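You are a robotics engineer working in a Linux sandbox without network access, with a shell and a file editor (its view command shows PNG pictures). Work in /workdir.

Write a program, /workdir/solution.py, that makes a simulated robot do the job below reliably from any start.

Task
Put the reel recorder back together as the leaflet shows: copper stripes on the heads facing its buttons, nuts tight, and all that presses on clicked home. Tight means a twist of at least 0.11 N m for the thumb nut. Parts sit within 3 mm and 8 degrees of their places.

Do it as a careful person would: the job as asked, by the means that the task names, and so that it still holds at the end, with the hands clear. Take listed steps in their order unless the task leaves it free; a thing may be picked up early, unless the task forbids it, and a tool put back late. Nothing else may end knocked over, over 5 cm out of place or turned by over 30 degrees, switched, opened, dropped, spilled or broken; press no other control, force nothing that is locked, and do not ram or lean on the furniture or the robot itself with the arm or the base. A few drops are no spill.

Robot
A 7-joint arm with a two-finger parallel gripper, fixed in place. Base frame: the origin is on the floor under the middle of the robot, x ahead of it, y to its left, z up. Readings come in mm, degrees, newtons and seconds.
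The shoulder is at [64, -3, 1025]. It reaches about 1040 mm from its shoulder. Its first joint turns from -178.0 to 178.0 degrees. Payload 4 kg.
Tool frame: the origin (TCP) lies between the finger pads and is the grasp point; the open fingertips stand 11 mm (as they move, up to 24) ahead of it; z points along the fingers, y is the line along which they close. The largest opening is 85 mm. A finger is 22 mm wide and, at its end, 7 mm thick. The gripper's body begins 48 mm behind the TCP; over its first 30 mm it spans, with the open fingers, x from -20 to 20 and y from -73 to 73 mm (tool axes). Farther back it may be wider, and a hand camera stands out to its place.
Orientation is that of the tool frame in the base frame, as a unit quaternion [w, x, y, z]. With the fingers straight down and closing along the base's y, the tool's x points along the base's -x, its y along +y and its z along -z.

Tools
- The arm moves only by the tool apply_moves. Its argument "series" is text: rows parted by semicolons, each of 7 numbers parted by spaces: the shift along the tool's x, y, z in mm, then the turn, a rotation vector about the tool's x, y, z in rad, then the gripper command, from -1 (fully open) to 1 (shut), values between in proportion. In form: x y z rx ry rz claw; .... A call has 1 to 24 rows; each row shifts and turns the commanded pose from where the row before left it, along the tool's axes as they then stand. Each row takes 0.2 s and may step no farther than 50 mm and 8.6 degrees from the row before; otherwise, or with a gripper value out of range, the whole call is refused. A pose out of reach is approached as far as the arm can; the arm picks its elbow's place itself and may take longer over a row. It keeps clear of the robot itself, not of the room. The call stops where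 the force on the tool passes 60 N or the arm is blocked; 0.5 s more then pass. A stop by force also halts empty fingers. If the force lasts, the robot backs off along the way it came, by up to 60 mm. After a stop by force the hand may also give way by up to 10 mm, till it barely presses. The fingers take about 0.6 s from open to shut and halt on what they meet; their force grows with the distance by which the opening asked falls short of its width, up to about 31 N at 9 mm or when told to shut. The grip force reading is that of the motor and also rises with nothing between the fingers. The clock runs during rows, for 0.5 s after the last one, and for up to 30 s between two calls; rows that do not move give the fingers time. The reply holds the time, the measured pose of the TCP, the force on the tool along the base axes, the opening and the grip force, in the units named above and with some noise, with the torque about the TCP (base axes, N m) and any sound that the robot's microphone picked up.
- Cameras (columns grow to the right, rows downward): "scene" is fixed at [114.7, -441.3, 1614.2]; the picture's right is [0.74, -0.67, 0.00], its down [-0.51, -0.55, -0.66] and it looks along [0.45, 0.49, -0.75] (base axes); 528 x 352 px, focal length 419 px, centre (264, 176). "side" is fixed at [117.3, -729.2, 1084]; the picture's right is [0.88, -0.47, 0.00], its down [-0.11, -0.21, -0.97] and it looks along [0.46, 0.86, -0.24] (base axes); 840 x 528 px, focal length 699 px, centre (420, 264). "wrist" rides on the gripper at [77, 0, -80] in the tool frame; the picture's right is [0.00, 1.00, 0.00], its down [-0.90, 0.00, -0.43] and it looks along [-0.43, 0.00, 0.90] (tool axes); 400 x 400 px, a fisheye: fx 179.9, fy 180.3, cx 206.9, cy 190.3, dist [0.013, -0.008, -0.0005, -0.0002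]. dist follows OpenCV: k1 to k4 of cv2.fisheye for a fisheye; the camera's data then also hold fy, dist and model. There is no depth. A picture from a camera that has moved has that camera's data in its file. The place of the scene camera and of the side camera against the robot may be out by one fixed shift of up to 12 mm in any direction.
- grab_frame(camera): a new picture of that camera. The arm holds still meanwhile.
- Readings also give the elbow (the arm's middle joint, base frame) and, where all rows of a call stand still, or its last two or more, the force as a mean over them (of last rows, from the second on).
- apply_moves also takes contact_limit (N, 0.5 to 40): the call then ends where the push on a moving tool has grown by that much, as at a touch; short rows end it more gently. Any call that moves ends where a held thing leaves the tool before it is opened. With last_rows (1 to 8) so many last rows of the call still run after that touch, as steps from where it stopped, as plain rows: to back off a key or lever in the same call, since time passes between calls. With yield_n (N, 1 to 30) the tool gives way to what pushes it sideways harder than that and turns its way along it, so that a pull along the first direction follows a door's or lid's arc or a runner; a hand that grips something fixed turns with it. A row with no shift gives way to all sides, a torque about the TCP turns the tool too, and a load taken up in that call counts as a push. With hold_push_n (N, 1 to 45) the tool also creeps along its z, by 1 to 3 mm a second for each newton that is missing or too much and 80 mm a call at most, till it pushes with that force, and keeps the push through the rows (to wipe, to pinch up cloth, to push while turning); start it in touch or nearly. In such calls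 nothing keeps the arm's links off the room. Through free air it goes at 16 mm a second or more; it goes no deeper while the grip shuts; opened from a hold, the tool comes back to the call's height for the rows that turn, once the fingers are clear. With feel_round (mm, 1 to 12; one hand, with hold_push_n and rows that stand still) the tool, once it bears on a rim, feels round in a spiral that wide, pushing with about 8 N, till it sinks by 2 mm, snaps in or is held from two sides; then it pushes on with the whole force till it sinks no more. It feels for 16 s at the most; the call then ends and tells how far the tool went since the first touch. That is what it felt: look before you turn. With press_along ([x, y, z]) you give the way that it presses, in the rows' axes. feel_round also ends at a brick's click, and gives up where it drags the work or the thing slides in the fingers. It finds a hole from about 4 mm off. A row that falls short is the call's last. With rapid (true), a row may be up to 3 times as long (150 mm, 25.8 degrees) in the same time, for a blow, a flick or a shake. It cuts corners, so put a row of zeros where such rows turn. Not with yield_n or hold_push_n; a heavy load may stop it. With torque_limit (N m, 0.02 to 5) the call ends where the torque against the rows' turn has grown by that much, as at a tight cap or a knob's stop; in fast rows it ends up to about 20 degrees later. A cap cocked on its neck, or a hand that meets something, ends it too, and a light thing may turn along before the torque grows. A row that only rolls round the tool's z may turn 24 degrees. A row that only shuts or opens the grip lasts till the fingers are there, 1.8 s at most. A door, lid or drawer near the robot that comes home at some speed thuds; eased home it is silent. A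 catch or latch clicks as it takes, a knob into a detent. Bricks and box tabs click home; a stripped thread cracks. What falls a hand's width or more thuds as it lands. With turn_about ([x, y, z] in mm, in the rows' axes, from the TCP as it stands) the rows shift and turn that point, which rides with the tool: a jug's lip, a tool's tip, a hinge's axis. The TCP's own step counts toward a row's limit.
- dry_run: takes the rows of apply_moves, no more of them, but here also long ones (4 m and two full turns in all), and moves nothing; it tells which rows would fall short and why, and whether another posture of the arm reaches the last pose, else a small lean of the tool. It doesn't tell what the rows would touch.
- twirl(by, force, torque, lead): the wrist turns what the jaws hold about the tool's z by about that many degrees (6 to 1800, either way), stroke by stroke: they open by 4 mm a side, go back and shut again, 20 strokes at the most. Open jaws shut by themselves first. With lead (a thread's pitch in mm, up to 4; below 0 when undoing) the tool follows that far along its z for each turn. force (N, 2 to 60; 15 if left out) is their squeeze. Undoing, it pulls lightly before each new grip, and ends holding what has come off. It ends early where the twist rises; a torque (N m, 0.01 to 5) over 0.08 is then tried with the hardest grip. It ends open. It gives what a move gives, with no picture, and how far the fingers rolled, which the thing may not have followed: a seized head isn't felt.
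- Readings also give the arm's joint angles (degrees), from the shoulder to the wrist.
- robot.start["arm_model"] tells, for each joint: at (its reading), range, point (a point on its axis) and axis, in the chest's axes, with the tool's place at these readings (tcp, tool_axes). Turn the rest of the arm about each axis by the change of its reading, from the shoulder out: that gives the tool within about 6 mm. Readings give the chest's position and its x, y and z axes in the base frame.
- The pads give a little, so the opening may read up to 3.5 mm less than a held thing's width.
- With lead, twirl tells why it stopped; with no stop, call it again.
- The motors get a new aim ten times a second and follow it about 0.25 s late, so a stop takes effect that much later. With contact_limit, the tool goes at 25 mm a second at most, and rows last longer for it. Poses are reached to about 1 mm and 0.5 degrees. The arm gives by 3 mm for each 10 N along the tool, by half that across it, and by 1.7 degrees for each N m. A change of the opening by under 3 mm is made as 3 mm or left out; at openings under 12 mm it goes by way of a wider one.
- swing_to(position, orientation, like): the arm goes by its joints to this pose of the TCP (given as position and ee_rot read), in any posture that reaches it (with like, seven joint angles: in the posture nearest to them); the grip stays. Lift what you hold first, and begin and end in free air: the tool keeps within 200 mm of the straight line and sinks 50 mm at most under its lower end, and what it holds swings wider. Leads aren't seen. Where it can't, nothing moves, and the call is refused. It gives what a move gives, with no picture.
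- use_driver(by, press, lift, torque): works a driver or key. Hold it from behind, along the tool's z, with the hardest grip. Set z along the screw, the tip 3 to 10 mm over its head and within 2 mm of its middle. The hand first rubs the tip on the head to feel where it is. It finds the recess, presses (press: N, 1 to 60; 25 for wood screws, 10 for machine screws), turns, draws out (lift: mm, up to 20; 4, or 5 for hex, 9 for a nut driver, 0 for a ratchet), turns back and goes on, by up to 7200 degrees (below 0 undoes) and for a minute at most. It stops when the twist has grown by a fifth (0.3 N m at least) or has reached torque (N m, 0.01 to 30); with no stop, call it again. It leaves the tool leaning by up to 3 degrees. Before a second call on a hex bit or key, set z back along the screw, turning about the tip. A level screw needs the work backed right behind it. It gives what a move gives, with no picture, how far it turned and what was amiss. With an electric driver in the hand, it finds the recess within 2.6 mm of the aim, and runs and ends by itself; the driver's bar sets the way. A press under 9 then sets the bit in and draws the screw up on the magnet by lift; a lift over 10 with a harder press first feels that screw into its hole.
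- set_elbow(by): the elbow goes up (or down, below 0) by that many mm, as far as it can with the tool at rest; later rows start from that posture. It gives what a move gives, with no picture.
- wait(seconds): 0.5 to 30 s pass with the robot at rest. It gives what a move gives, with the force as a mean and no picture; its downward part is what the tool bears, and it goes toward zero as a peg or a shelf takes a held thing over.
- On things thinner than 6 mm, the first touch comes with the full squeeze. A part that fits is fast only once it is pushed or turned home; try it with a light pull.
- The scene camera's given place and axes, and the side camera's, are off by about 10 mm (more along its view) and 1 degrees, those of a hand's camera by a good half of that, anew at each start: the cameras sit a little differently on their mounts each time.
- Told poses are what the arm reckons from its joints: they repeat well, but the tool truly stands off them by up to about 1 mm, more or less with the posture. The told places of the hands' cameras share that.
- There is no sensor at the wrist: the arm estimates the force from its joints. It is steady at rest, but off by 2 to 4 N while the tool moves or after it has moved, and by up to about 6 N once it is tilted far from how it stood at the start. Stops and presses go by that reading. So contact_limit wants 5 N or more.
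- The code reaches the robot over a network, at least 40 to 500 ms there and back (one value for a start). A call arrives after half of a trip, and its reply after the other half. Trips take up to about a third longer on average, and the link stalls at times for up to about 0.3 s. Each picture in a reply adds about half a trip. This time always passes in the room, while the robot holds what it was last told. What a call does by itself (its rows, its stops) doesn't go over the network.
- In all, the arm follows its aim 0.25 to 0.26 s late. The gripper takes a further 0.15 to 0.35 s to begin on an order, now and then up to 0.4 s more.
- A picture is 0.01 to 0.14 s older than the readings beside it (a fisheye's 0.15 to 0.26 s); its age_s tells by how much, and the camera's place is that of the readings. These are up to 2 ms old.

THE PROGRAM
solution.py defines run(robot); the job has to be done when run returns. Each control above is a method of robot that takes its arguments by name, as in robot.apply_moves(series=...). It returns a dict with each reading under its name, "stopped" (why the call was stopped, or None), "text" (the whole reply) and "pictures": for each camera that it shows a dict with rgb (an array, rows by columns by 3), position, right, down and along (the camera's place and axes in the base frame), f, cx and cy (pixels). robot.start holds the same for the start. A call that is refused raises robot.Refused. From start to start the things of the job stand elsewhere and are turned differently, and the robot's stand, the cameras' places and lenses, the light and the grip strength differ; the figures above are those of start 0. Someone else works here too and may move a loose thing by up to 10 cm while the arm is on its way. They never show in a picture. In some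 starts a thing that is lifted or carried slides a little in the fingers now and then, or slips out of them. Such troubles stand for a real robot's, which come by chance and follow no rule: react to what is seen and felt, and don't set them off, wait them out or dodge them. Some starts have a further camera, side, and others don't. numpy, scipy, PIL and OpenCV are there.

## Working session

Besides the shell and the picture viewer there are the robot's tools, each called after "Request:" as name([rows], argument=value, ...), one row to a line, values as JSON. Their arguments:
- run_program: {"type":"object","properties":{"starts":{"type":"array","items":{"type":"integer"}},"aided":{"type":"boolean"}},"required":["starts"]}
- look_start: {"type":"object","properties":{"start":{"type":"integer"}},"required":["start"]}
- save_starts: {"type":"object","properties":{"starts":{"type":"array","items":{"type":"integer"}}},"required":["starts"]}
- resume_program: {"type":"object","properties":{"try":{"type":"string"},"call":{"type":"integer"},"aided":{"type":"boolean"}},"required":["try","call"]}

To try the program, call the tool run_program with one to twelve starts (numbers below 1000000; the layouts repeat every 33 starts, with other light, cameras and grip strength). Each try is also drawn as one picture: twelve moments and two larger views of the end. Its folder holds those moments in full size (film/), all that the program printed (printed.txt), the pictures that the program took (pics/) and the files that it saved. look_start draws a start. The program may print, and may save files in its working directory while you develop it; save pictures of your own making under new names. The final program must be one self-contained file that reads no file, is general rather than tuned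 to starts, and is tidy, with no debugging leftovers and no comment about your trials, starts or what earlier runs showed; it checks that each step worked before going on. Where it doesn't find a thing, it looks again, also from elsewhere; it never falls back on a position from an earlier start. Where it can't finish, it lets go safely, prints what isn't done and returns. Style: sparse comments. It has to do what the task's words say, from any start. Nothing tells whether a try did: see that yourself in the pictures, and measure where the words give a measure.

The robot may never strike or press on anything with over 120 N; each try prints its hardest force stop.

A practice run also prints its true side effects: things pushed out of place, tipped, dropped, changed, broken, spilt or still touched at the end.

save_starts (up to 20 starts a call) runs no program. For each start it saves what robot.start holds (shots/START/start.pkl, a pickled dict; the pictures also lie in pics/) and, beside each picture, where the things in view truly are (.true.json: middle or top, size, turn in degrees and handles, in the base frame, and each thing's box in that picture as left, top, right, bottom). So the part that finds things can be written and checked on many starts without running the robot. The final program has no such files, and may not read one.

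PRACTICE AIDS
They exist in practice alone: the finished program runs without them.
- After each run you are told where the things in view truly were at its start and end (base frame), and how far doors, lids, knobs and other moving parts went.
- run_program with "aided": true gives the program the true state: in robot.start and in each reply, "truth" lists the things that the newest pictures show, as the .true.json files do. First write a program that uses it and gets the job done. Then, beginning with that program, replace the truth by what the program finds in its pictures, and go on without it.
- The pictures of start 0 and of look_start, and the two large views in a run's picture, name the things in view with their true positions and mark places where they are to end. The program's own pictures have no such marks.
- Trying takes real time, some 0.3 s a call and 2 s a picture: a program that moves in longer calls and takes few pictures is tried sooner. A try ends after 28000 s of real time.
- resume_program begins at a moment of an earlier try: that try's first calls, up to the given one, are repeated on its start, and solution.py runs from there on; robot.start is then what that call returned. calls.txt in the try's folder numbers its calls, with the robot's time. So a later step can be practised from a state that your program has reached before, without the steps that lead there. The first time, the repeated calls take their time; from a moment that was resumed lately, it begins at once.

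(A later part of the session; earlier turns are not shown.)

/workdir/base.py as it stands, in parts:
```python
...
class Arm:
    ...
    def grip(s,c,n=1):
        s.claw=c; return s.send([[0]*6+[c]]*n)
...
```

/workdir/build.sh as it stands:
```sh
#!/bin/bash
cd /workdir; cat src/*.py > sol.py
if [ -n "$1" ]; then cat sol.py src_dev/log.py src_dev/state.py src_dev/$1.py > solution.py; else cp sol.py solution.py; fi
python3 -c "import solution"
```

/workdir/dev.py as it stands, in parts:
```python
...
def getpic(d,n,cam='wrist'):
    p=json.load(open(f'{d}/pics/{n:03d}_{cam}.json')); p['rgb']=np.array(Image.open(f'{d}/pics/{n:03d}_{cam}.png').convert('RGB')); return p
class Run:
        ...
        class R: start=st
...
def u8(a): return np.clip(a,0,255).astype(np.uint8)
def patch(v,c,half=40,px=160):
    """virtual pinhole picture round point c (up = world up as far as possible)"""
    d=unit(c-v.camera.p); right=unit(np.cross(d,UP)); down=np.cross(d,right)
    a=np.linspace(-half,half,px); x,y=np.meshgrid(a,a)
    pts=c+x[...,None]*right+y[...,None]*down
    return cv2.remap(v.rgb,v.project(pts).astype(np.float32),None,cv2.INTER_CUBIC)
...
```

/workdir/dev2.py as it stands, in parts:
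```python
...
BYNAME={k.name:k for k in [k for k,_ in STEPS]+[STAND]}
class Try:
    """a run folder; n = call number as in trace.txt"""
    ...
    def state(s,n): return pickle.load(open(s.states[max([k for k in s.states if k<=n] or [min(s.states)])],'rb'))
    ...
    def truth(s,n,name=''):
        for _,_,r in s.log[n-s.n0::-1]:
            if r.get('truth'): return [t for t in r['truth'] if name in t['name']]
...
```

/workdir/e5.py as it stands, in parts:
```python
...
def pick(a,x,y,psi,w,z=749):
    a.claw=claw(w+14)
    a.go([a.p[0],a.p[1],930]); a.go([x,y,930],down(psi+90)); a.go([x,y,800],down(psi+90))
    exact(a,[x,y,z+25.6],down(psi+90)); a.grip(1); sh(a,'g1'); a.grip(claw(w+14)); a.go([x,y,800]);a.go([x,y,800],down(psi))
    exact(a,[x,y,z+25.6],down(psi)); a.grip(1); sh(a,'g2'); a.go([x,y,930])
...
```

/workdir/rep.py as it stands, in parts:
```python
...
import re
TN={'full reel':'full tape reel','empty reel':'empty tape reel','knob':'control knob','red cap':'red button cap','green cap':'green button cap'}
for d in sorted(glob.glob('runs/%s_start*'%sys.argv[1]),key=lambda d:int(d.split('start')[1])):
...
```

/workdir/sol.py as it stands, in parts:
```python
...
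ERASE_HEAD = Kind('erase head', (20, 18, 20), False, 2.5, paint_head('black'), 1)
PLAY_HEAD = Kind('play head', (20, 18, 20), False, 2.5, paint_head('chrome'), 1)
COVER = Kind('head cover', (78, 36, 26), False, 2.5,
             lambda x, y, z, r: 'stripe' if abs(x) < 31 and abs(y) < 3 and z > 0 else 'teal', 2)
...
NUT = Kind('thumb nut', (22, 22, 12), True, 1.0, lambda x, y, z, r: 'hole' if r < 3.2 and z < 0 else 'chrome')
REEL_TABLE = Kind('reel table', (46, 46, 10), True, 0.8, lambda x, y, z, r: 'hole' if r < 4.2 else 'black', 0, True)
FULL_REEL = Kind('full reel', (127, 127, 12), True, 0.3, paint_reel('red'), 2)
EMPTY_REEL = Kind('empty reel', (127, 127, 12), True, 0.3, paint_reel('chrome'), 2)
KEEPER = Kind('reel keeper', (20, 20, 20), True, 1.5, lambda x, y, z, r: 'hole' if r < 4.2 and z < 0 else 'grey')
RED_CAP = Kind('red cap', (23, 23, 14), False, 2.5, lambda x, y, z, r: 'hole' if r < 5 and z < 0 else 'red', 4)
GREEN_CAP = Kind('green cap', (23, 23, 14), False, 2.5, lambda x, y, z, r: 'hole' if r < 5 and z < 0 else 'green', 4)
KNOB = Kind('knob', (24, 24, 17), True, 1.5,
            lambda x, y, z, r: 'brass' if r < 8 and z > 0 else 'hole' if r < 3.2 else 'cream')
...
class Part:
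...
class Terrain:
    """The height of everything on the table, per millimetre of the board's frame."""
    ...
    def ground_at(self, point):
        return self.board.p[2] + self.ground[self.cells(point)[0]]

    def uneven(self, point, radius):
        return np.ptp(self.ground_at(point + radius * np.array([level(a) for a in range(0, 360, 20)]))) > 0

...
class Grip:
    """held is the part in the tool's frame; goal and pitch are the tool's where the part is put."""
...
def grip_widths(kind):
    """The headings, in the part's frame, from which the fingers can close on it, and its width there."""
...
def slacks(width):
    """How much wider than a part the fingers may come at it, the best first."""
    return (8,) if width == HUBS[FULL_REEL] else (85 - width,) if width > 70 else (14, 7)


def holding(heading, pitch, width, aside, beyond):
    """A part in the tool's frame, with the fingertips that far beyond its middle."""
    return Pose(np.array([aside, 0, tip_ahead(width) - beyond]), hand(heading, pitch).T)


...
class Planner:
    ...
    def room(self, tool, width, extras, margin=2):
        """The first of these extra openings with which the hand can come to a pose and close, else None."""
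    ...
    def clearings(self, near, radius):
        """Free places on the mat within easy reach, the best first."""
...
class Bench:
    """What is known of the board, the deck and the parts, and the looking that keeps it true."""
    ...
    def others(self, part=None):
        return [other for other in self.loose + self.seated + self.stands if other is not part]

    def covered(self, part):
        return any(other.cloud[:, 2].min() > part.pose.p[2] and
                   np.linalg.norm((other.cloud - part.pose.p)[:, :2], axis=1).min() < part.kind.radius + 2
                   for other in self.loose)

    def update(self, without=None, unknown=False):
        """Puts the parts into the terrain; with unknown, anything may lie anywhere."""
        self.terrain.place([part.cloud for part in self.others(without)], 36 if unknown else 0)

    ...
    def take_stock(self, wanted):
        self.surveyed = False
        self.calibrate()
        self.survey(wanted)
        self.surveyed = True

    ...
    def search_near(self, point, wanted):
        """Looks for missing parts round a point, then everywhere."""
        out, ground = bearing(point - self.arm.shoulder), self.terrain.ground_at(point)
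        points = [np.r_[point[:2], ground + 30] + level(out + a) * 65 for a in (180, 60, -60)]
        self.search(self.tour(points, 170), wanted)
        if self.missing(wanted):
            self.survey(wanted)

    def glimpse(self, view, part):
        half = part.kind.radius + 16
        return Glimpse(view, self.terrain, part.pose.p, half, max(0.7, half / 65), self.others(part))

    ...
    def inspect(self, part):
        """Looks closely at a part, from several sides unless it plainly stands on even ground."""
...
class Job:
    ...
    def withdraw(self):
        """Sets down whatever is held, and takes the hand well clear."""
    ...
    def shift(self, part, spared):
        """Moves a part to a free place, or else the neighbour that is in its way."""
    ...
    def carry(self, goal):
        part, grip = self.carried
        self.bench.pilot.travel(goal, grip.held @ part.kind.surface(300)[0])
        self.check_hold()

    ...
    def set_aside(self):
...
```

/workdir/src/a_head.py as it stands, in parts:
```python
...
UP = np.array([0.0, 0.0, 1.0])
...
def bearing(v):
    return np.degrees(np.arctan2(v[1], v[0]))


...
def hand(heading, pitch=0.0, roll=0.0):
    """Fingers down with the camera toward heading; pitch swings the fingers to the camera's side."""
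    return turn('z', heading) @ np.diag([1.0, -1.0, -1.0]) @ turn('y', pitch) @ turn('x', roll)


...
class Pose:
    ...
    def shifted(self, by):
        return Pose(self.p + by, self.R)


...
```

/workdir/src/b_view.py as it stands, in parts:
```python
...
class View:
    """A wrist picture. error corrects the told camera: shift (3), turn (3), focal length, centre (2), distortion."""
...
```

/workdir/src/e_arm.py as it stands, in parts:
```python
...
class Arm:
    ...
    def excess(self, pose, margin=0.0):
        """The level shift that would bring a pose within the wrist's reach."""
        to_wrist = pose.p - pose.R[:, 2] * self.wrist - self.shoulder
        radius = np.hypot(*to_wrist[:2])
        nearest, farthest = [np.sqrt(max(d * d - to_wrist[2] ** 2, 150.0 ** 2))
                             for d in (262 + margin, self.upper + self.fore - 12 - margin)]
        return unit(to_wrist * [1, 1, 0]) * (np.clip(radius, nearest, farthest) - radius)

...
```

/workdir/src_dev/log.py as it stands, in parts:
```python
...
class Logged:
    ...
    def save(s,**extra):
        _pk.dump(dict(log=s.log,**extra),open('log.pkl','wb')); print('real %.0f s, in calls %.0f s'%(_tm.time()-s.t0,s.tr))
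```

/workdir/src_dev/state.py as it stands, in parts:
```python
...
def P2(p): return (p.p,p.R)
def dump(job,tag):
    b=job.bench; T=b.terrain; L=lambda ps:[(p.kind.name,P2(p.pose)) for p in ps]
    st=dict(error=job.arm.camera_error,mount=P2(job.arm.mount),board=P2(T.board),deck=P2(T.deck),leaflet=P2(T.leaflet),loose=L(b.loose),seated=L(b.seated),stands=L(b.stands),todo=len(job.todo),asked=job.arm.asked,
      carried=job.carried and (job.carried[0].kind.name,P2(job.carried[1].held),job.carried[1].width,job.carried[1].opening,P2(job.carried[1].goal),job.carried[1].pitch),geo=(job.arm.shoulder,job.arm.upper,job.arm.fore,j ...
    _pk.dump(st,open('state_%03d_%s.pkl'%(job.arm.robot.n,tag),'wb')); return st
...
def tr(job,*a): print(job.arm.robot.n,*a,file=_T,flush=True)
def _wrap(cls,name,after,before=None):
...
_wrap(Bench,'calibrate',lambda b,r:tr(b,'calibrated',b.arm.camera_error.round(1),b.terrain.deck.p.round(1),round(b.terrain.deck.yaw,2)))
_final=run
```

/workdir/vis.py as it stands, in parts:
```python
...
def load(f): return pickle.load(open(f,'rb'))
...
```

```bash
cd /workdir && python3 - <<'E'
import pickle,re
T=open('runs/019_start1/trace.txt').read().splitlines()
L=pickle.load(open('runs/019_start1/log.pkl','rb'))['log']
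def tru(n):
    for _,_,r in L[n::-1]:
        if r.get('truth'):
            t=[t for t in r['truth'] if 'play' in t['name'] or 'record' in t['name']]
            return t and (t[0]['centre'],t[0]['tilt'],t[0]['yaw'])
for l in T[8:75]:
    n=int(l.split()[0]); print(l[:105].replace('play head ',''), tru(n) if 'refit' in l or 'put' in l else '')
E
```

```text
68   entered True h 0.1 [-1.1  0.5] click True F [-2. -0.  9.] 
71 == fetch real 295 
73   refit 1 p[405.4 632.  750. ] tilt 90 yaw 56 m 1.31 ([473.0, 150.0, 804.0], 0, -90.0)
75   refit 2 p[405.7 632.6 750. ] tilt 90 yaw 56 m 1.44 ([473.0, 150.0, 804.0], 0, -90.0)
77   refit 3 p[405.5 633.1 750. ] tilt 90 yaw 55 m 1.69 ([473.0, 150.0, 804.0], 0, -90.0)
79   refit 4 p[405.4 633.1 750. ] tilt 90 yaw 55 m 1.75 ([473.0, 150.0, 804.0], 0, -90.0)
83 picked p[405.4 633.1 750. ] tilt 90 yaw 55 m 1.75 w 17.9 held [-3.  0. 25.] pitch -40 
89 put down at [366. 539. 778.] ([473.0, 150.0, 804.0], 0, -90.0)
91   refit 1 p[380.5 530.5 759. ] tilt 90 yaw -32 m 1.19 ([473.0, 150.0, 804.0], 0, -90.0)
93   refit 2 p[380.4 530.7 759. ] tilt 90 yaw -32 m 1.24 ([473.0, 150.0, 804.0], 0, -90.0)
95   refit 3 p[380.9 530.7 759. ] tilt 90 yaw -30 m 1.37 ([473.0, 150.0, 804.0], 0, -90.0)
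98   refit 4 p[381.  530.6 759. ] tilt 90 yaw -32 m 1.20 ([473.0, 150.0, 804.0], 0, -90.0)
102 picked p[381.  530.6 759. ] tilt 90 yaw -32 m 1.20 w 17.9 held [ 0.  0. 25.] pitch 50 
109 put down at [373. 513. 775.] ([473.0, 150.0, 804.0], 0, -90.0)
111   refit 1 p[381.8 529.3 759. ] tilt 90 yaw 60 m 1.47 ([473.0, 150.0, 804.0], 0, -90.0)
113   refit 2 p[381.7 529.1 759. ] tilt 90 yaw 59 m 1.55 ([473.0, 150.0, 804.0], 0, -90.0)
115   refit 3 p[381.8 529.1 759. ] tilt 0 yaw 58 m 1.55 ([473.0, 150.0, 804.0], 0, -90.0)
117   refit 4 p[381.6 528.9 759. ] tilt 90 yaw 58 m 1.75 ([473.0, 150.0, 804.0], 0, -90.0)
117 !! pick Trouble the lies otherwise than it seemed 
117 !! fetch Trouble the lies otherwise than it seemed 
117 == fetch real 377 
119   refit 5 p[381.4 528.1 758. ] tilt 90 yaw -119 m 1.51 ([473.0, 150.0, 804.0], 0, -90.0)
122   refit 5 p[381.3 529.  759. ] tilt 90 yaw -121 m 1.69 ([473.0, 150.0, 804.0], 0, -90.0)
124   refit 5 p[381.  529.1 759. ] tilt 90 yaw 59 m 1.78 ([473.0, 150.0, 804.0], 0, -90.0)
126   refit 5 p[380.8 529.1 758. ] tilt 90 yaw 149 m 1.56 ([473.0, 150.0, 804.0], 0, -90.0)
126 !! pick Trouble the lies otherwise than it seemed 
126 !! fetch Trouble the lies otherwise than it seemed 
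126 == fetch real 390 
128   refit 5 p[381.2 529.  758. ] tilt 90 yaw 150 m 1.52 ([473.0, 150.0, 804.0], 0, -90.0)
130   refit 5 p[381. 529. 759.] tilt 90 yaw 59 m 1.66 ([473.0, 150.0, 804.0], 0, -90.0)
132   refit 5 p[381.4 528.8 758. ] tilt 90 yaw 151 m 1.59 ([473.0, 150.0, 804.0], 0, -90.0)
134   refit 5 p[381.4 528.6 759. ] tilt 0 yaw 59 m 1.53 ([473.0, 150.0, 804.0], 0, -90.0)
134 !! pick Trouble the lies otherwise than it seemed 
134 !! fetch Trouble the lies otherwise than it seemed 
134 == fetch real 404 
136   refit 5 p[381.4 528.7 759. ] tilt 0 yaw 59 m 1.47 ([473.0, 150.0, 804.0], 0, -90.0)
138   refit 5 p[381.7 528.1 758. ] tilt 90 yaw 150 m 1.50 ([473.0, 150.0, 804.0], 0, -90.0)
138 !! pick Trouble the lies otherwise than it seemed 
138 !! fetch Trouble the lies otherwise than it seemed 
138 == fetch real 409 
140   refit 5 p[381.6 528.9 759. ] tilt 90 yaw 58 m 1.75 ([473.0, 150.0, 804.0], 0, -90.0)
142   refit 5 p[381.7 529.  759. ] tilt 0 yaw 58 m 1.47 ([473.0, 150.0, 804.0], 0, -90.0)
144   refit 5 p[381.9 529.  759. ] tilt 0 yaw 58 m 1.54 ([473.0, 150.0, 804.0], 0, -90.0)
146   refit 5 p[381.7 528.9 759. ] tilt 90 yaw 58 m 1.80 ([473.0, 150.0, 804.0], 0, -90.0)
146 !! pick Trouble the lies otherwise than it seemed 
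146 !! fetch Trouble the lies otherwise than it seemed 
174 calibrated [ 3.5  4.4  5.7  0.5  0.6 -0.1  0.2  1.3 -1.7 -0.5] [473.3 150.3 823.8] -89.54 
198 search 10 views; missing [] min match 1.15 
198 == fetch real 489 
201   refit 1 p[381.3 529.2 758.8] tilt 90 yaw -120 m 1.63 ([473.0, 150.0, 804.0], 0, -90.0)
203   refit 2 p[381.4 529.4 758.8] tilt 0 yaw 59 m 1.44 ([473.0, 150.0, 804.0], 0, -90.0)
205   refit 3 p[381.  528.3 757.8] tilt 90 yaw -119 m 1.60 ([473.0, 150.0, 804.0], 0, -90.0)
207   refit 4 p[381.4 529.1 758.8] tilt 90 yaw 59 m 1.62 ([473.0, 150.0, 804.0], 0, -90.0)
207 !! pick Trouble the lies otherwise than it seemed 
207 !! fetch Trouble the lies otherwise than it seemed 
207 == fetch real 508 
210   refit 5 p[381.3 529.2 758.8] tilt 90 yaw 60 m 1.58 ([473.0, 150.0, 804.0], 0, -90.0)
213   refit 5 p[381.3 529.1 758.8] tilt 90 yaw 60 m 1.57 ([473.0, 150.0, 804.0], 0, -90.0)
216   refit 5 p[381.5 529.1 758.8] tilt 0 yaw 58 m 1.53 ([473.0, 150.0, 804.0], 0, -90.0)
219   refit 5 p[381.4 529.1 758.8] tilt 0 yaw 59 m 1.45 ([473.0, 150.0, 804.0], 0, -90.0)
223 picked p[381.4 529.1 758.8] tilt 0 yaw 59 m 1.45 w 17.9 held [ 0.   0.  16.8] pitch 0 
232 !! hover Trouble the arm fell short 
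232 !! fit Trouble the arm fell short 
239 put down at [ 425. -190.  776.] ([473.0, 150.0, 804.0], 0, -90.0)
239 == fetch real 565 
242   refit 1 p[ 425.  -190.2  758.8] tilt 90 yaw -32 m 1.40 ([473.0, 150.0, 804.0], 0, -90.0)
244   refit 2 p[ 425.  -189.8  758.8] tilt 90 yaw -27 m 1.49 ([473.0, 150.0, 804.0], 0, -90.0)
```

```bash
cd /workdir && python3 - <<'E'
import re
s=open('src_dev/state.py').read()
s=s.replace("_final=run\n","""_look=Arm.look
def _look2(a):
    v=_look(a); v.n=a.robot.n; return v
Arm.look=_look2
_R=open('refits.pkl','wb')
def _rec(b,p,v):
    T=b.terrain
    _pk.dump(dict(kind=p.kind.name,ns=[q.n for q in p.views[-4:]]+[v.n],prior=P2(p.pose),others=[(o.kind.name,P2(o.pose)) for o in b.others(p)],board=P2(T.board),deck=P2(T.deck),leaflet=P2(T.leaflet),error=b.arm.camera_error,mount=P2(b.arm.mount)),_R); _R.flush()
_wrap(Bench,'refit',None,_rec)
_final=run
""")
open('src_dev/state.py','w').write(s)
E
cat > src_dev/x5.py <<'E'

def stand(job,part,rounds):
    b=job.bench
    for i in range(rounds+1):
        b.inspect(part)
        if i==rounds or (part.pose.tilt<3 and not b.terrain.uneven(part.pose.p,part.kind.radius)): return
        job.shift(part,[])
def guard(job,f,*a):
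    try: f(*a)
    except (Trouble,job.arm.robot.Refused) as e:
        tr(job,'!! guard',e)
        with suppress(Trouble):
            if job.carried: job.set_aside()
            if isinstance(e,Lost): job.bench.search_near(e.place,job.wanted)
def drop(job,part,rng):
    b,arm=job.bench,job.arm
    b.inspect(part)
    # hold it at a slant, and let go with the hand slanted the other way
    for pitch in (rng.choice([-30,-20,40,50]),0):
        found=None
        for heading,width in sorted(grip_widths(part.kind),key=lambda h:rng.random()):
            held=holding(heading,pitch,width,0,min(part.kind.half[2],9)-2-11*np.sin(np.radians(abs(pitch))))
            op=b.planner.room(part.pose@held.inverse,width,slacks(width))
            if op and width<70: found=Grip(held,width,op,None,pitch); break
        if found: break
    if not found or part.pose.tilt>3 or b.covered(part): return
    place=b.planner.clearings(part.pose.p,part.kind.radius+15)[0]
    job.pick(part,found)
    goal=Pose(place+UP*rng.uniform(50,110),hand(bearing(place-arm.shoulder)+rng.uniform(-50,50),50 if pitch<=0 else -40))
    goal=goal.shifted(arm.excess(goal,10))
    job.carry(goal); arm.grip(found.width+14); job.carried=None; arm.robot.wait(seconds=1.5)
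    tr(job,'dropped',part.kind.name,goal.p.round(0))
    old=list(b.loose); b.search_near(goal.p,job.wanted)
    new=[p for p in b.loose if p.kind is part.kind]
    if new: stand(job,min(new,key=lambda p:np.linalg.norm(p.pose.p-goal.p)),2)
def run(robot):
    robot=Logged(robot); job=Job(robot); b=job.bench
    try:
        b.take_stock(job.wanted); dump(job,'stock')
        rng=np.random.default_rng(int(abs(b.terrain.deck.p[:2]).sum()))
        for part in list(b.loose):
            if part in b.loose and part.kind.radius<20 and (part.pose.tilt>1 or b.terrain.ground_at(part.pose.p)<b.terrain.board.p[2]-1 or b.terrain.uneven(part.pose.p,part.kind.radius)):
                tr(job,'== stand',part.kind.name); guard(job,stand,job,part,2)
        kinds=[ERASE_HEAD,PLAY_HEAD,PLAY_HEAD,COVER,NUT,NUT,KEEPER,RED_CAP,GREEN_CAP,KNOB]
        for i in rng.permutation(len(kinds))[:5]:
            c=[p for p in b.loose if p.kind is kinds[i]]
            tr(job,'== drop',kinds[i].name)
            if c: guard(job,drop,job,c[rng.integers(len(c))],rng)
        job.withdraw()
    finally: robot.save()
E
./build.sh x5 && df -h . | tail -1
```

```text
/dev/vda        252G  1.7G   80G   3% /
```

Request:
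run_program(starts=[0,1,2,8,10,16,22,25,28,29], aided=true)

```text
start 0: the program ran to its end; ended at 717 s after 371 calls; force stops 0; side effects: none; picture: runs/020_start0/film.png
truly, at the start (base frame, mm): reel recorder deck middle [570.0, 150.0, 804.0], turned -90.0 degrees; reel table middle [613.0, 591.0, 754.0], turned -72.0 degrees; full tape reel middle [635.0, 405.0, 767.0], turned -90.0 degrees; guide roller middle [351.0, 495.0, 748.0], turned 88.0 degrees; reel table middle [728.0, -272.0, 752.0], turned 59.0 degrees; empty tape reel middle [635.0, -105.0, 767.0], turned -90.0 degrees; guide roller middle [484.0, -271.0, 755.0], turned 7.0 degrees; pinch roller middle [353.0, -21.0, 751.0], turned 109.0 degrees; reel keeper middle [532.0, 543.0, 759.0], turned -143.0 degrees; control knob middle [350.0, 594.0, 753.0], turned 0.0 degrees; reel keeper middle [392.0, -143.0, 759.0], turned -166.0 degrees; control knob middle [365.0, 237.0, 757.0], turned -92.0 degrees; thumb nut middle [436.0, 542.0, 755.0], turned 73.0 degrees; thumb nut middle [529.0, -319.0, 751.0], turned -166.0 degrees; thumb nut middle [416.0, 8.0, 755.0], turned 37.0 degrees; erase head middle [346.0, 399.0, 754.0], turned 166.0 degrees
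truly, at the end (base frame, mm): reel recorder deck middle [570.0, 150.0, 804.0], turned -90.0 degrees; reel table middle [613.0, 591.0, 754.0], turned -72.0 degrees; full tape reel middle [635.0, 405.0, 767.0], turned -90.0 degrees; guide roller middle [491.0, 370.0, 755.0], turned 22.0 degrees; reel table middle [728.0, -272.0, 752.0], turned 59.0 degrees; empty tape reel middle [635.0, -105.0, 767.0], turned -90.0 degrees; guide roller middle [484.0, -271.0, 755.0], turned 7.0 degrees; pinch roller middle [513.0, -135.0, 755.0], turned 83.0 degrees; reel keeper middle [532.0, 543.0, 759.0], turned -143.0 degrees; control knob middle [433.0, 427.0, 757.0], turned 66.0 degrees; reel keeper middle [475.0, -73.0, 759.0], turned -83.0 degrees; control knob middle [553.0, -230.0, 757.0], turned 56.0 degrees; thumb nut middle [436.0, 542.0, 755.0], turned 73.0 degrees; thumb nut middle [423.0, -283.0, 755.0], turned -4.0 degrees; thumb nut middle [636.0, -236.0, 755.0], turned 166.0 degrees; erase head middle [513.0, 458.0, 759.0], turned 150.0 degrees
real 750 s, in calls 652 s

start 1: the program ran to its end; ended at 522 s after 279 calls; force stops 0; side effects: none; picture: runs/020_start1/film.png
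truly, at the start (base frame, mm): reel recorder deck middle [473.0, 150.0, 804.0], turned -90.0 degrees; reel table middle [524.0, 504.0, 754.0], turned -54.0 degrees; full tape reel middle [537.0, 406.0, 767.0], turned -90.0 degrees; guide roller middle [297.0, 530.0, 755.0], turned 178.0 degrees; reel table middle [545.0, -319.0, 751.0], turned 22.0 degrees; empty tape reel middle [539.0, -104.0, 767.0], turned -90.0 degrees; guide roller middle [310.0, -232.0, 755.0], turned 174.0 degrees; pinch roller middle [439.0, -77.0, 755.0], turned -48.0 degrees; reel keeper middle [449.0, 593.0, 759.0], turned 108.0 degrees; control knob middle [252.0, 492.0, 753.0], turned -84.0 degrees; reel keeper middle [362.0, -94.0, 759.0], turned 80.0 degrees; control knob middle [251.0, 580.0, 753.0], turned 8.0 degrees; thumb nut middle [400.0, 330.0, 755.0], turned 109.0 degrees; thumb nut middle [250.0, -117.0, 751.0], turned 86.0 degrees; thumb nut middle [468.0, -276.0, 755.0], turned 114.0 degrees; erase head middle [292.0, 150.0, 759.0], turned 117.0 degrees
truly, at the end (base frame, mm): reel recorder deck middle [473.0, 150.0, 804.0], turned -90.0 degrees; reel table middle [524.0, 504.0, 754.0], turned -54.0 degrees; full tape reel middle [537.0, 406.0, 767.0], turned -90.0 degrees; guide roller middle [297.0, 530.0, 755.0], turned 178.0 degrees; reel table middle [545.0, -319.0, 751.0], turned 22.0 degrees; empty tape reel middle [539.0, -104.0, 767.0], turned -90.0 degrees; guide roller middle [310.0, -232.0, 755.0], turned 174.0 degrees; pinch roller middle [439.0, -77.0, 755.0], turned -48.0 degrees; reel keeper middle [449.0, 593.0, 759.0], turned 108.0 degrees; control knob middle [425.0, -190.0, 757.0], turned -115.0 degrees; reel keeper middle [378.0, -247.0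, 759.0], turned 172.0 degrees; control knob middle [431.0, 489.0, 757.0], turned 71.0 degrees; thumb nut middle [400.0, 330.0, 755.0], turned 109.0 degrees; thumb nut middle [250.0, -117.0, 751.0], turned 86.0 degrees; thumb nut middle [468.0, -276.0, 755.0], turned 114.0 degrees; erase head middle [570.0, -230.0, 759.0], turned 0.0 degrees
real 518 s, in calls 430 s

start 2: the program crashed; ended at 424 s after 210 calls; force stops 0; side effects: none; picture: runs/020_start2/film.png
truly, at the start (base frame, mm): reel recorder deck middle [672.0, 119.0, 804.0], turned -90.0 degrees; reel table middle [712.0, 554.0, 754.0], turned 135.0 degrees; full tape reel middle [738.0, 374.0, 767.0], turned -90.0 degrees; guide roller middle [550.0, 533.0, 755.0], turned 64.0 degrees; reel table middle [705.0, -314.0, 754.0], turned -107.0 degrees; empty tape reel middle [736.0, -136.0, 767.0], turned -90.0 degrees; guide roller middle [448.0, -102.0, 748.0], turned 83.0 degrees; pinch roller middle [451.0, -25.0, 751.0], turned -176.0 degrees; reel keeper middle [484.0, 500.0, 759.0], turned -52.0 degrees; control knob middle [564.0, 471.0, 757.0], turned -54.0 degrees; reel keeper middle [487.0, -245.0, 759.0], turned 58.0 degrees; control knob middle [529.0, 311.0, 757.0], turned -42.0 degrees; thumb nut middle [449.0, 419.0, 751.0], turned -90.0 degrees; thumb nut middle [574.0, -331.0, 755.0], turned 125.0 degrees; thumb nut middle [646.0, -116.0, 755.0], turned 6.0 degrees; erase head middle [607.0, 555.0, 759.0], turned 84.0 degrees
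truly, at the end (base frame, mm): reel recorder deck middle [672.0, 119.0, 804.0], turned -90.0 degrees; reel table middle [712.0, 554.0, 754.0], turned 135.0 degrees; full tape reel middle [738.0, 374.0, 767.0], turned -90.0 degrees; guide roller middle [550.0, 533.0, 755.0], turned 64.0 degrees; reel table middle [705.0, -314.0, 754.0], turned -107.0 degrees; empty tape reel middle [736.0, -136.0, 767.0], turned -90.0 degrees; guide roller middle [532.0, -138.0, 755.0], turned -83.0 degrees; pinch roller middle [550.0, -276.0, 755.0], turned 154.0 degrees; reel keeper middle [484.0, 500.0, 759.0], turned -52.0 degrees; control knob middle [564.0, 471.0, 757.0], turned -54.0 degrees; reel keeper middle [487.0, -245.0, 759.0], turned 58.0 degrees; control knob middle [529.0, 311.0, 757.0], turned -42.0 degrees; thumb nut middle [532.0, 394.0, 755.0], turned -28.0 degrees; thumb nut middle [565.0, -213.0, 755.0], turned 122.0 degrees; thumb nut middle [646.0, -116.0, 755.0], turned 6.0 degrees; erase head middle [607.0, 555.0, 759.0], turned 84.0 degrees
real 428 s, in calls 338 s
Traceback (most recent call last):
  File "solution.py", line 1800, in run
    if c: guard(job,drop,job,c[rng.integers(len(c))],rng)
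          ~~~~~^^^^^^^^^^^^^^^^^^^^^^^^^^^^^^^^^^^^^^^^^^
  File "solution.py", line 1761, in guard
    try: f(*a)
         ~^^^^
  File "solution.py", line 1779, in drop
    place=b.planner.clearings(part.pose.p,part.kind.radius+15)[0]
          ~~~~~~~~~~~~~~~~~~~~~~~~~~~~~~~~~~~~~~~~~~~~~~~~~~~~^^^
IndexError: list index out of range

start 8: the program ran to its end; ended at 447 s after 236 calls; force stops 0; side effects: none; picture: runs/020_start8/film.png
truly, at the start (base frame, mm): reel recorder deck middle [420.0, 0.0, 804.0], turned -90.0 degrees; reel table middle [640.0, 310.0, 745.0], turned -55.0 degrees; full tape reel middle [485.0, 255.0, 767.0], turned -90.0 degrees; guide roller middle [227.0, 428.0, 755.0], turned -146.0 degrees; reel table middle [476.0, -356.0, 754.0], turned 160.0 degrees; empty tape reel middle [485.0, -255.0, 767.0], turned -90.0 degrees; guide roller middle [232.0, -102.0, 755.0], turned 167.0 degrees; pinch roller middle [419.0, -418.0, 755.0], turned -133.0 degrees; reel keeper middle [386.0, 448.0, 759.0], turned -17.0 degrees; control knob middle [381.0, 371.0, 757.0], turned -80.0 degrees; reel keeper middle [234.0, -363.0, 759.0], turned -97.0 degrees; control knob middle [334.0, 376.0, 757.0], turned 85.0 degrees; thumb nut middle [198.0, 303.0, 751.0], turned -88.0 degrees; thumb nut middle [299.0, -319.0, 755.0], turned -121.0 degrees; thumb nut middle [279.0, -185.0, 755.0], turned 107.0 degrees; erase head middle [222.0, 264.0, 759.0], turned 10.0 degrees
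truly, at the end (base frame, mm): reel recorder deck middle [420.0, 0.0, 804.0], turned -90.0 degrees; reel table middle [640.0, 310.0, 745.0], turned -55.0 degrees; full tape reel middle [485.0, 255.0, 767.0], turned -90.0 degrees; guide roller middle [227.0, 428.0, 755.0], turned -146.0 degrees; reel table middle [476.0, -356.0, 754.0], turned 160.0 degrees; empty tape reel middle [485.0, -255.0, 767.0], turned -90.0 degrees; guide roller middle [232.0, -102.0, 755.0], turned 167.0 degrees; pinch roller middle [419.0, -418.0, 755.0], turned -133.0 degrees; reel keeper middle [468.0, 388.0, 759.0], turned -42.0 degrees; control knob middle [381.0, 371.0, 757.0], turned -80.0 degrees; reel keeper middle [234.0, -363.0, 759.0], turned -97.0 degrees; control knob middle [323.0, 402.0, 757.0], turned -101.0 degrees; thumb nut middle [268.0, 368.0, 755.0], turned 55.0 degrees; thumb nut middle [381.0, -342.0, 755.0], turned -9.0 degrees; thumb nut middle [424.0, -386.0, 755.0], turned -12.0 degrees; erase head middle [291.0, 307.0, 759.0], turned -30.0 degrees
real 485 s, in calls 387 s

start 10: the program ran to its end; ended at 529 s after 289 calls; force stops 0; side effects: none; picture: runs/020_start10/film.png
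truly, at the start (base frame, mm): reel recorder deck middle [427.0, 30.0, 804.0], turned -91.0 degrees; reel table middle [576.0, 476.0, 754.0], turned 106.0 degrees; full tape reel middle [495.0, 284.0, 767.0], turned -91.0 degrees; guide roller middle [335.0, 229.0, 755.0], turned -129.0 degrees; reel table middle [583.0, -401.0, 751.0], turned -173.0 degrees; empty tape reel middle [490.0, -226.0, 767.0], turned -91.0 degrees; guide roller middle [414.0, -384.0, 755.0], turned 101.0 degrees; pinch roller middle [291.0, -382.0, 755.0], turned -172.0 degrees; reel keeper middle [227.0, 455.0, 759.0], turned -153.0 degrees; control knob middle [306.0, 475.0, 757.0], turned 62.0 degrees; reel keeper middle [359.0, -254.0, 759.0], turned -119.0 degrees; control knob middle [247.0, 221.0, 757.0], turned -142.0 degrees; thumb nut middle [362.0, 521.0, 746.0], turned -169.0 degrees; thumb nut middle [346.0, -380.0, 755.0], turned 76.0 degrees; thumb nut middle [380.0, -338.0, 755.0], turned -5.0 degrees; erase head middle [199.0, 135.0, 749.0], turned 81.0 degrees
truly, at the end (base frame, mm): reel recorder deck middle [427.0, 30.0, 804.0], turned -91.0 degrees; reel table middle [576.0, 476.0, 754.0], turned 106.0 degrees; full tape reel middle [495.0, 284.0, 767.0], turned -91.0 degrees; guide roller middle [335.0, 229.0, 755.0], turned -129.0 degrees; reel table middle [583.0, -401.0, 751.0], turned -173.0 degrees; empty tape reel middle [490.0, -226.0, 767.0], turned -91.0 degrees; guide roller middle [414.0, -384.0, 755.0], turned 101.0 degrees; pinch roller middle [291.0, -382.0, 755.0], turned -172.0 degrees; reel keeper middle [325.0, 394.0, 759.0], turned -162.0 degrees; control knob middle [306.0, 475.0, 757.0], turned 62.0 degrees; reel keeper middle [359.0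, -254.0, 759.0], turned -119.0 degrees; control knob middle [247.0, 221.0, 757.0], turned -142.0 degrees; thumb nut middle [362.0, 521.0, 746.0], turned -169.0 degrees; thumb nut middle [526.0, -359.0, 755.0], turned 58.0 degrees; thumb nut middle [380.0, -338.0, 755.0], turned -5.0 degrees; erase head middle [495.0, 384.0, 759.0], turned -54.0 degrees
real 569 s, in calls 456 s

start 16: the program ran to its end; ended at 643 s after 303 calls; force stops 0; side effects: none; picture: runs/020_start16/film.png
truly, at the start (base frame, mm): reel recorder deck middle [478.0, 98.0, 804.0], turned 92.0 degrees; reel table middle [673.0, 502.0, 753.0], turned -142.0 degrees; full tape reel middle [585.0, 355.0, 767.0], turned -90.0 degrees; guide roller middle [493.0, 330.0, 755.0], turned 151.0 degrees; reel table middle [669.0, -293.0, 754.0], turned 85.0 degrees; empty tape reel middle [585.0, -155.0, 767.0], turned -90.0 degrees; guide roller middle [439.0, -208.0, 755.0], turned -41.0 degrees; pinch roller middle [361.0, -244.0, 755.0], turned -29.0 degrees; reel keeper middle [298.0, 384.0, 750.0], turned -87.0 degrees; control knob middle [317.0, 343.0, 757.0], turned 3.0 degrees; reel keeper middle [521.0, -320.0, 759.0], turned -29.0 degrees; control knob middle [439.0, 555.0, 757.0], turned -113.0 degrees; thumb nut middle [422.0, 507.0, 755.0], turned 54.0 degrees; thumb nut middle [322.0, -137.0, 755.0], turned -174.0 degrees; thumb nut middle [366.0, -196.0, 755.0], turned 156.0 degrees; erase head middle [424.0, 367.0, 759.0], turned 31.0 degrees
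truly, at the end (base frame, mm): reel recorder deck middle [478.0, 98.0, 804.0], turned 92.0 degrees; reel table middle [673.0, 502.0, 753.0], turned -142.0 degrees; full tape reel middle [585.0, 355.0, 767.0], turned -90.0 degrees; guide roller middle [493.0, 330.0, 755.0], turned 151.0 degrees; reel table middle [669.0, -293.0, 754.0], turned 85.0 degrees; empty tape reel middle [585.0, -155.0, 767.0], turned -90.0 degrees; guide roller middle [439.0, -208.0, 755.0], turned -41.0 degrees; pinch roller middle [361.0, -244.0, 755.0], turned -29.0 degrees; reel keeper middle [382.0, 433.0, 759.0], turned 162.0 degrees; control knob middle [461.0, 439.0, 757.0], turned 3.0 degrees; reel keeper middle [521.0, -320.0, 759.0], turned -29.0 degrees; control knob middle [359.0, 385.0, 757.0], turned -109.0 degrees; thumb nut middle [422.0, 507.0, 755.0], turned 54.0 degrees; thumb nut middle [501.0, -247.0, 755.0], turned 21.0 degrees; thumb nut middle [450.0, -139.0, 755.0], turned 99.0 degrees; erase head middle [426.0, 369.0, 759.0], turned 21.0 degrees
real 678 s, in calls 568 s

start 22: the program ran to its end; ended at 546 s after 254 calls; force stops 0; side effects: none; picture: runs/020_start22/film.png
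truly, at the start (base frame, mm): reel recorder deck middle [520.0, 50.0, 804.0], turned -90.0 degrees; reel table middle [537.0, 502.0, 754.0], turned 141.0 degrees; full tape reel middle [585.0, 305.0, 767.0], turned -90.0 degrees; guide roller middle [327.0, 77.0, 755.0], turned 32.0 degrees; reel table middle [583.0, -378.0, 754.0], turned 36.0 degrees; empty tape reel middle [585.0, -205.0, 767.0], turned -90.0 degrees; guide roller middle [480.0, -384.0, 755.0], turned -62.0 degrees; pinch roller middle [327.0, -250.0, 755.0], turned 64.0 degrees; reel keeper middle [379.0, 299.0, 759.0], turned 71.0 degrees; reel keeper middle [363.0, -432.0, 750.0], turned 167.0 degrees; control knob middle [410.0, 389.0, 757.0], turned 140.0 degrees; thumb nut middle [297.0, 383.0, 746.0], turned 124.0 degrees; thumb nut middle [378.0, -164.0, 755.0], turned -54.0 degrees; thumb nut middle [470.0, -245.0, 755.0], turned -31.0 degrees; erase head middle [359.0, 246.0, 759.0], turned 107.0 degrees; play head middle [354.0, 29.0, 759.0], turned -98.0 degrees
truly, at the end (base frame, mm): reel recorder deck middle [520.0, 50.0, 804.0], turned -90.0 degrees; reel table middle [537.0, 502.0, 754.0], turned 141.0 degrees; full tape reel middle [585.0, 305.0, 767.0], turned -90.0 degrees; guide roller middle [327.0, 77.0, 755.0], turned 32.0 degrees; reel table middle [583.0, -378.0, 754.0], turned 36.0 degrees; empty tape reel middle [585.0, -205.0, 767.0], turned -90.0 degrees; guide roller middle [480.0, -384.0, 755.0], turned -62.0 degrees; pinch roller middle [398.0, -205.0, 755.0], turned 72.0 degrees; reel keeper middle [379.0, 299.0, 759.0], turned 71.0 degrees; control knob middle [472.0, 251.0, 757.0], turned -110.0 degrees; reel keeper middle [367.0, -340.0, 759.0],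 turned 11.0 degrees; control knob middle [410.0, 389.0, 757.0], turned 140.0 degrees; thumb nut middle [297.0, 383.0, 746.0], turned 124.0 degrees; thumb nut middle [378.0, -164.0, 755.0], turned -54.0 degrees; thumb nut middle [421.0, -203.0, 755.0], turned -70.0 degrees; erase head middle [359.0, 246.0, 759.0], turned 107.0 degrees
real 601 s, in calls 519 s

start 25: the program crashed; ended at 640 s after 334 calls; force stops 0; side effects: none; picture: runs/020_start25/film.png
truly, at the start (base frame, mm): reel recorder deck middle [520.0, 150.0, 804.0], turned -90.0 degrees; reel table middle [683.0, 495.0, 751.0], turned 87.0 degrees; full tape reel middle [585.0, 405.0, 767.0], turned -90.0 degrees; guide roller middle [529.0, 522.0, 755.0], turned 37.0 degrees; reel table middle [686.0, -276.0, 750.0], turned 178.0 degrees; empty tape reel middle [585.0, -105.0, 767.0], turned -90.0 degrees; guide roller middle [400.0, -262.0, 755.0], turned 46.0 degrees; pinch roller middle [494.0, -178.0, 755.0], turned -108.0 degrees; reel keeper middle [297.0, 527.0, 750.0], turned 9.0 degrees; control knob middle [493.0, 626.0, 752.0], turned -171.0 degrees; reel keeper middle [433.0, -301.0, 759.0], turned 18.0 degrees; control knob middle [474.0, 409.0, 757.0], turned 34.0 degrees; thumb nut middle [416.0, 463.0, 755.0], turned 31.0 degrees; thumb nut middle [413.0, -146.0, 755.0], turned -46.0 degrees; thumb nut middle [503.0, -230.0, 755.0], turned 35.0 degrees; erase head middle [467.0, 523.0, 759.0], turned 88.0 degrees
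truly, at the end (base frame, mm): reel recorder deck middle [520.0, 150.0, 804.0], turned -90.0 degrees; reel table middle [683.0, 495.0, 751.0], turned 87.0 degrees; full tape reel middle [585.0, 405.0, 767.0], turned -90.0 degrees; guide roller middle [529.0, 522.0, 755.0], turned 37.0 degrees; reel table middle [686.0, -276.0, 750.0], turned 178.0 degrees; empty tape reel middle [585.0, -105.0, 767.0], turned -90.0 degrees; guide roller middle [400.0, -262.0, 755.0], turned 46.0 degrees; pinch roller middle [494.0, -178.0, 755.0], turned -108.0 degrees; reel keeper middle [382.0, 396.0, 759.0], turned 6.0 degrees; control knob middle [354.0, 416.0, 761.0], turned 59.0 degrees; reel keeper middle [581.0, -238.0, 759.0], turned 29.0 degrees; control knob middle [474.0, 409.0, 757.0], turned 34.0 degrees; thumb nut middle [416.0, 463.0, 755.0], turned 31.0 degrees; thumb nut middle [413.0, -146.0, 755.0], turned -46.0 degrees; thumb nut middle [498.0, -290.0, 755.0], turned -34.0 degrees; erase head middle [467.0, 523.0, 759.0], turned 88.0 degrees
real 681 s, in calls 563 s
Traceback (most recent call last):
  File "solution.py", line 1800, in run
    if c: guard(job,drop,job,c[rng.integers(len(c))],rng)
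          ~~~~~^^^^^^^^^^^^^^^^^^^^^^^^^^^^^^^^^^^^^^^^^^
  File "solution.py", line 1761, in guard
    try: f(*a)
         ~^^^^
  File "solution.py", line 1779, in drop
    place=b.planner.clearings(part.pose.p,part.kind.radius+15)[0]
          ~~~~~~~~~~~~~~~~~~~~~~~~~~~~~~~~~~~~~~~~~~~~~~~~~~~~^^^
IndexError: list index out of range

start 28: the program ran to its end; ended at 585 s after 275 calls; force stops 0; side effects: none; picture: runs/020_start28/film.png
truly, at the start (base frame, mm): reel recorder deck middle [521.0, 65.0, 804.0], turned -91.0 degrees; reel table middle [679.0, 387.0, 753.0], turned 58.0 degrees; full tape reel middle [589.0, 319.0, 767.0], turned -91.0 degrees; guide roller middle [370.0, 144.0, 755.0], turned -133.0 degrees; reel table middle [585.0, -349.0, 754.0], turned -34.0 degrees; empty tape reel middle [582.0, -191.0, 767.0], turned -91.0 degrees; guide roller middle [411.0, -270.0, 755.0], turned -168.0 degrees; pinch roller middle [368.0, 64.0, 755.0], turned 54.0 degrees; reel keeper middle [479.0, 415.0, 759.0], turned 101.0 degrees; control knob middle [327.0, 363.0, 757.0], turned -144.0 degrees; reel keeper middle [326.0, -284.0, 759.0], turned -7.0 degrees; control knob middle [342.0, 548.0, 752.0], turned -179.0 degrees; thumb nut middle [434.0, 532.0, 751.0], turned 129.0 degrees; thumb nut middle [362.0, -178.0, 755.0], turned -59.0 degrees; thumb nut middle [496.0, -307.0, 755.0], turned -11.0 degrees; erase head middle [361.0, 8.0, 759.0], turned -104.0 degrees
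truly, at the end (base frame, mm): reel recorder deck middle [521.0, 65.0, 804.0], turned -91.0 degrees; reel table middle [679.0, 387.0, 753.0], turned 58.0 degrees; full tape reel middle [589.0, 319.0, 767.0], turned -91.0 degrees; guide roller middle [370.0, 144.0, 755.0], turned -133.0 degrees; reel table middle [585.0, -349.0, 754.0], turned -34.0 degrees; empty tape reel middle [582.0, -191.0, 767.0], turned -91.0 degrees; guide roller middle [411.0, -270.0, 755.0], turned -168.0 degrees; pinch roller middle [368.0, 64.0, 755.0], turned 54.0 degrees; reel keeper middle [460.0, 421.0, 759.0], turned -49.0 degrees; control knob middle [395.0, 366.0, 757.0], turned -146.0 degrees; reel keeper middle [326.0, -284.0, 759.0], turned -7.0 degrees; control knob middle [342.0, 548.0, 752.0], turned -179.0 degrees; thumb nut middle [468.0, 342.0, 755.0], turned 84.0 degrees; thumb nut middle [362.0, -178.0, 755.0], turned -59.0 degrees; thumb nut middle [510.0, -327.0, 755.0], turned 103.0 degrees; erase head middle [361.0, 8.0, 759.0], turned -104.0 degrees
real 602 s, in calls 502 s

start 29: the program ran to its end; ended at 630 s after 355 calls; force stops 0; side effects: none; picture: runs/020_start29/film.png
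truly, at the start (base frame, mm): reel recorder deck middle [516.0, 91.0, 804.0], turned -91.0 degrees; reel table middle [686.0, 522.0, 750.0], turned -176.0 degrees; full tape reel middle [583.0, 345.0, 767.0], turned -91.0 degrees; guide roller middle [319.0, 530.0, 755.0], turned -130.0 degrees; reel table middle [670.0, -337.0, 752.0], turned -142.0 degrees; empty tape reel middle [578.0, -165.0, 767.0], turned -91.0 degrees; guide roller middle [478.0, -311.0, 755.0], turned -142.0 degrees; pinch roller middle [336.0, 207.0, 755.0], turned -93.0 degrees; reel keeper middle [340.0, 433.0, 759.0], turned -63.0 degrees; control knob middle [495.0, 579.0, 748.0], turned -52.0 degrees; reel keeper middle [412.0, -215.0, 759.0], turned 150.0 degrees; control knob middle [381.0, 545.0, 757.0], turned -70.0 degrees; thumb nut middle [302.0, 358.0, 752.0], turned 120.0 degrees; thumb nut middle [318.0, -107.0, 755.0], turned -82.0 degrees; thumb nut middle [315.0, -158.0, 755.0], turned -47.0 degrees; erase head middle [376.0, 166.0, 759.0], turned -179.0 degrees
truly, at the end (base frame, mm): reel recorder deck middle [516.0, 91.0, 804.0], turned -91.0 degrees; reel table middle [686.0, 522.0, 750.0], turned -176.0 degrees; full tape reel middle [583.0, 345.0, 767.0], turned -91.0 degrees; guide roller middle [485.0, 447.0, 755.0], turned -132.0 degrees; reel table middle [670.0, -337.0, 752.0], turned -142.0 degrees; empty tape reel middle [578.0, -165.0, 767.0], turned -91.0 degrees; guide roller middle [478.0, -311.0, 755.0], turned -142.0 degrees; pinch roller middle [336.0, 207.0, 755.0], turned -93.0 degrees; reel keeper middle [340.0, 433.0, 759.0], turned -63.0 degrees; control knob middle [495.0, 579.0, 748.0], turned -52.0 degrees; reel keeper middle [398.0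, -225.0, 759.0], turned -28.0 degrees; control knob middle [431.0, 478.0, 757.0], turned -54.0 degrees; thumb nut middle [461.0, 375.0, 755.0], turned 153.0 degrees; thumb nut middle [440.0, -165.0, 755.0], turned 110.0 degrees; thumb nut middle [478.0, -241.0, 755.0], turned -52.0 degrees; erase head middle [376.0, 166.0, 759.0], turned -179.0 degrees
real 700 s, in calls 583 s
```

```bash
cd /workdir && cat > ds.py <<'E'
"""dataset of close inspections from refits.pkl"""
from dev2 import *
TN={'full reel':'full tape reel','empty reel':'empty tape reel','knob':'control knob','red cap':'red button','green cap':'green button'}
class Case:
    def __init__(s,T,r):
        s.T,s.r,s.kind,s.ns=T,r,BYNAME[r['kind']],r['ns']; s.prior=Pose(*r['prior']); s.id='%s:%d'%(T.d[5:].replace('_start','/'),s.ns[-1])
        best=None
        for n in s.ns:
            for _,_,q in T.log[n-T.n0:n-T.n0+1]:
                for t in q.get('truth') or []:
                    if TN.get(s.kind.name,s.kind.name).split()[0] in t['name'] and s.kind.name.split()[-1] in t['name']:
                        d=np.linalg.norm(t['centre']-s.prior.p)
                        if d<25 and (best is None or d<=best[0]+1): best=(d,t)
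        s.truth=best and best[1]
    def view(s,n):
        v=View(getpic(s.T.d,s.T.file[n]),Pose(*s.r['mount']),s.T.shots[n],s.r['error']); v.n=n; return v
    def bench(s):
        b=Bench(None); r=s.r; b.terrain=Terrain(Pose(*r['board']),Pose(*r['deck']),Pose(*r['leaflet']))
        b.loose=[Part(BYNAME[n],Pose(*p)) for n,p in r['others']]; part=Part(s.kind,s.prior); b.loose.append(part); b.update(part)
        return b,part
    def glimpses(s):
        b,part=s.bench(); vs=[s.view(n) for n in s.ns]; return b,part,vs,[b.glimpse(v,part) for v in vs]
def cases(*prefixes,last=True):
    out=[]
    for pre in prefixes:
      for d in sorted(glob.glob('runs/%s*'%pre)):
        if not os.path.exists(d+'/refits.pkl') or not os.path.exists(d+'/log.pkl'): continue
        T=Try(d); f=open(d+'/refits.pkl','rb'); R=[]
        while True:
            try: R.append(pickle.load(f))
            except EOFError: break
        for i,r in enumerate(R):
            if last and i+1<len(R) and r['ns'][-1] in R[i+1]['ns']: continue
            out.append(Case(T,r))
    return out
E
cat > t15.py <<'E'
from ds import *
C=cases('020'); print(len(C))
import collections
print(collections.Counter((c.kind.name,c.truth and int(round(c.truth['tilt']/45)*45)) for c in C))
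sel=[c for c in C if c.kind.name==sys.argv[1] and (c.truth is None or c.truth['tilt']>3 or len(sys.argv)>2)]
ims=[]
for c in sel[:12]:
    row=[]
    for n in c.ns[:4]:
        im=u8(patch(c.view(n),c.prior.p,22,150)*1.2).copy(); cv2.putText(im,'%s t%s'%(c.id[4:],c.truth and c.truth['tilt']),(2,10),0,.35,(255,255,0)); row.append(im)
    ims+=row+[np.zeros_like(im)]*(4-len(row))
save(ims,'v/s.png',8)
E
python3 t15.py "thumb nut"
```

```text
181
Counter({('thumb nut', 0): 32, ('knob', 0): 23, ('play head', None): 22, ('reel keeper', 0): 17, ('red cap', None): 14, ('green cap', None): 12, ('reel keeper', 90): 8, ('erase head', 0): 7, ('thumb nut', 90): 7, ('head cover', None): 6, ('knob', 90): 6, ('guide roller', 0): 4, ('thumb nut', 180): 4, ('knob', 45): 3, ('guide roller', 90): 3, ('erase head', 90): 3, ('pinch roller', 45): 2, ('pinch roller', 0): 2, ('play head', 90): 2, ('thumb nut', 45): 2, ('erase head', 45): 1, ('play head', 0): 1})
```

View /workdir/v/s.png

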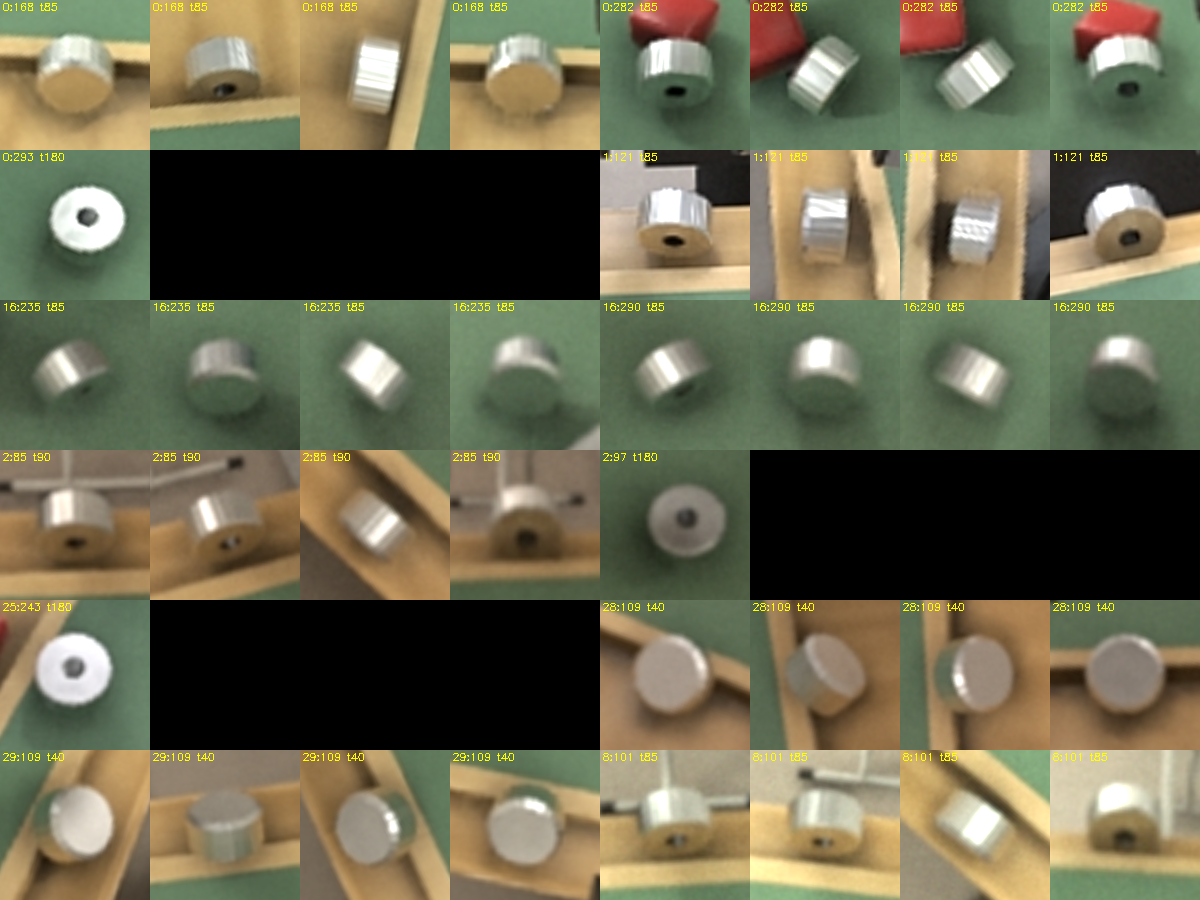

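```bash
cd /workdir && cat > t16.py <<'E'
from ds import *
C=cases('020')
sel=[c for c in C if c.kind.name in sys.argv[1].split(',') and len(c.ns)>int(sys.argv[2])][int(sys.argv[3]):]
print(len(sel))
ims=[]
for c in sel[:14]:
    row=[]
    for n in c.ns[:4]:
        im=u8(patch(c.view(n),c.prior.p,c.kind.radius+5,150)*1.2).copy(); cv2.putText(im,'%s t%s p%d'%(c.id[4:],c.truth and c.truth['tilt'],c.prior.tilt),(2,10),0,.35,(255,255,0)); row.append(im)
    ims+=row+[np.zeros_like(im)]*(4-len(row))
save(ims,'v/s.png',8)
E
python3 t16.py "play head" 2 0
```

```text
16
```

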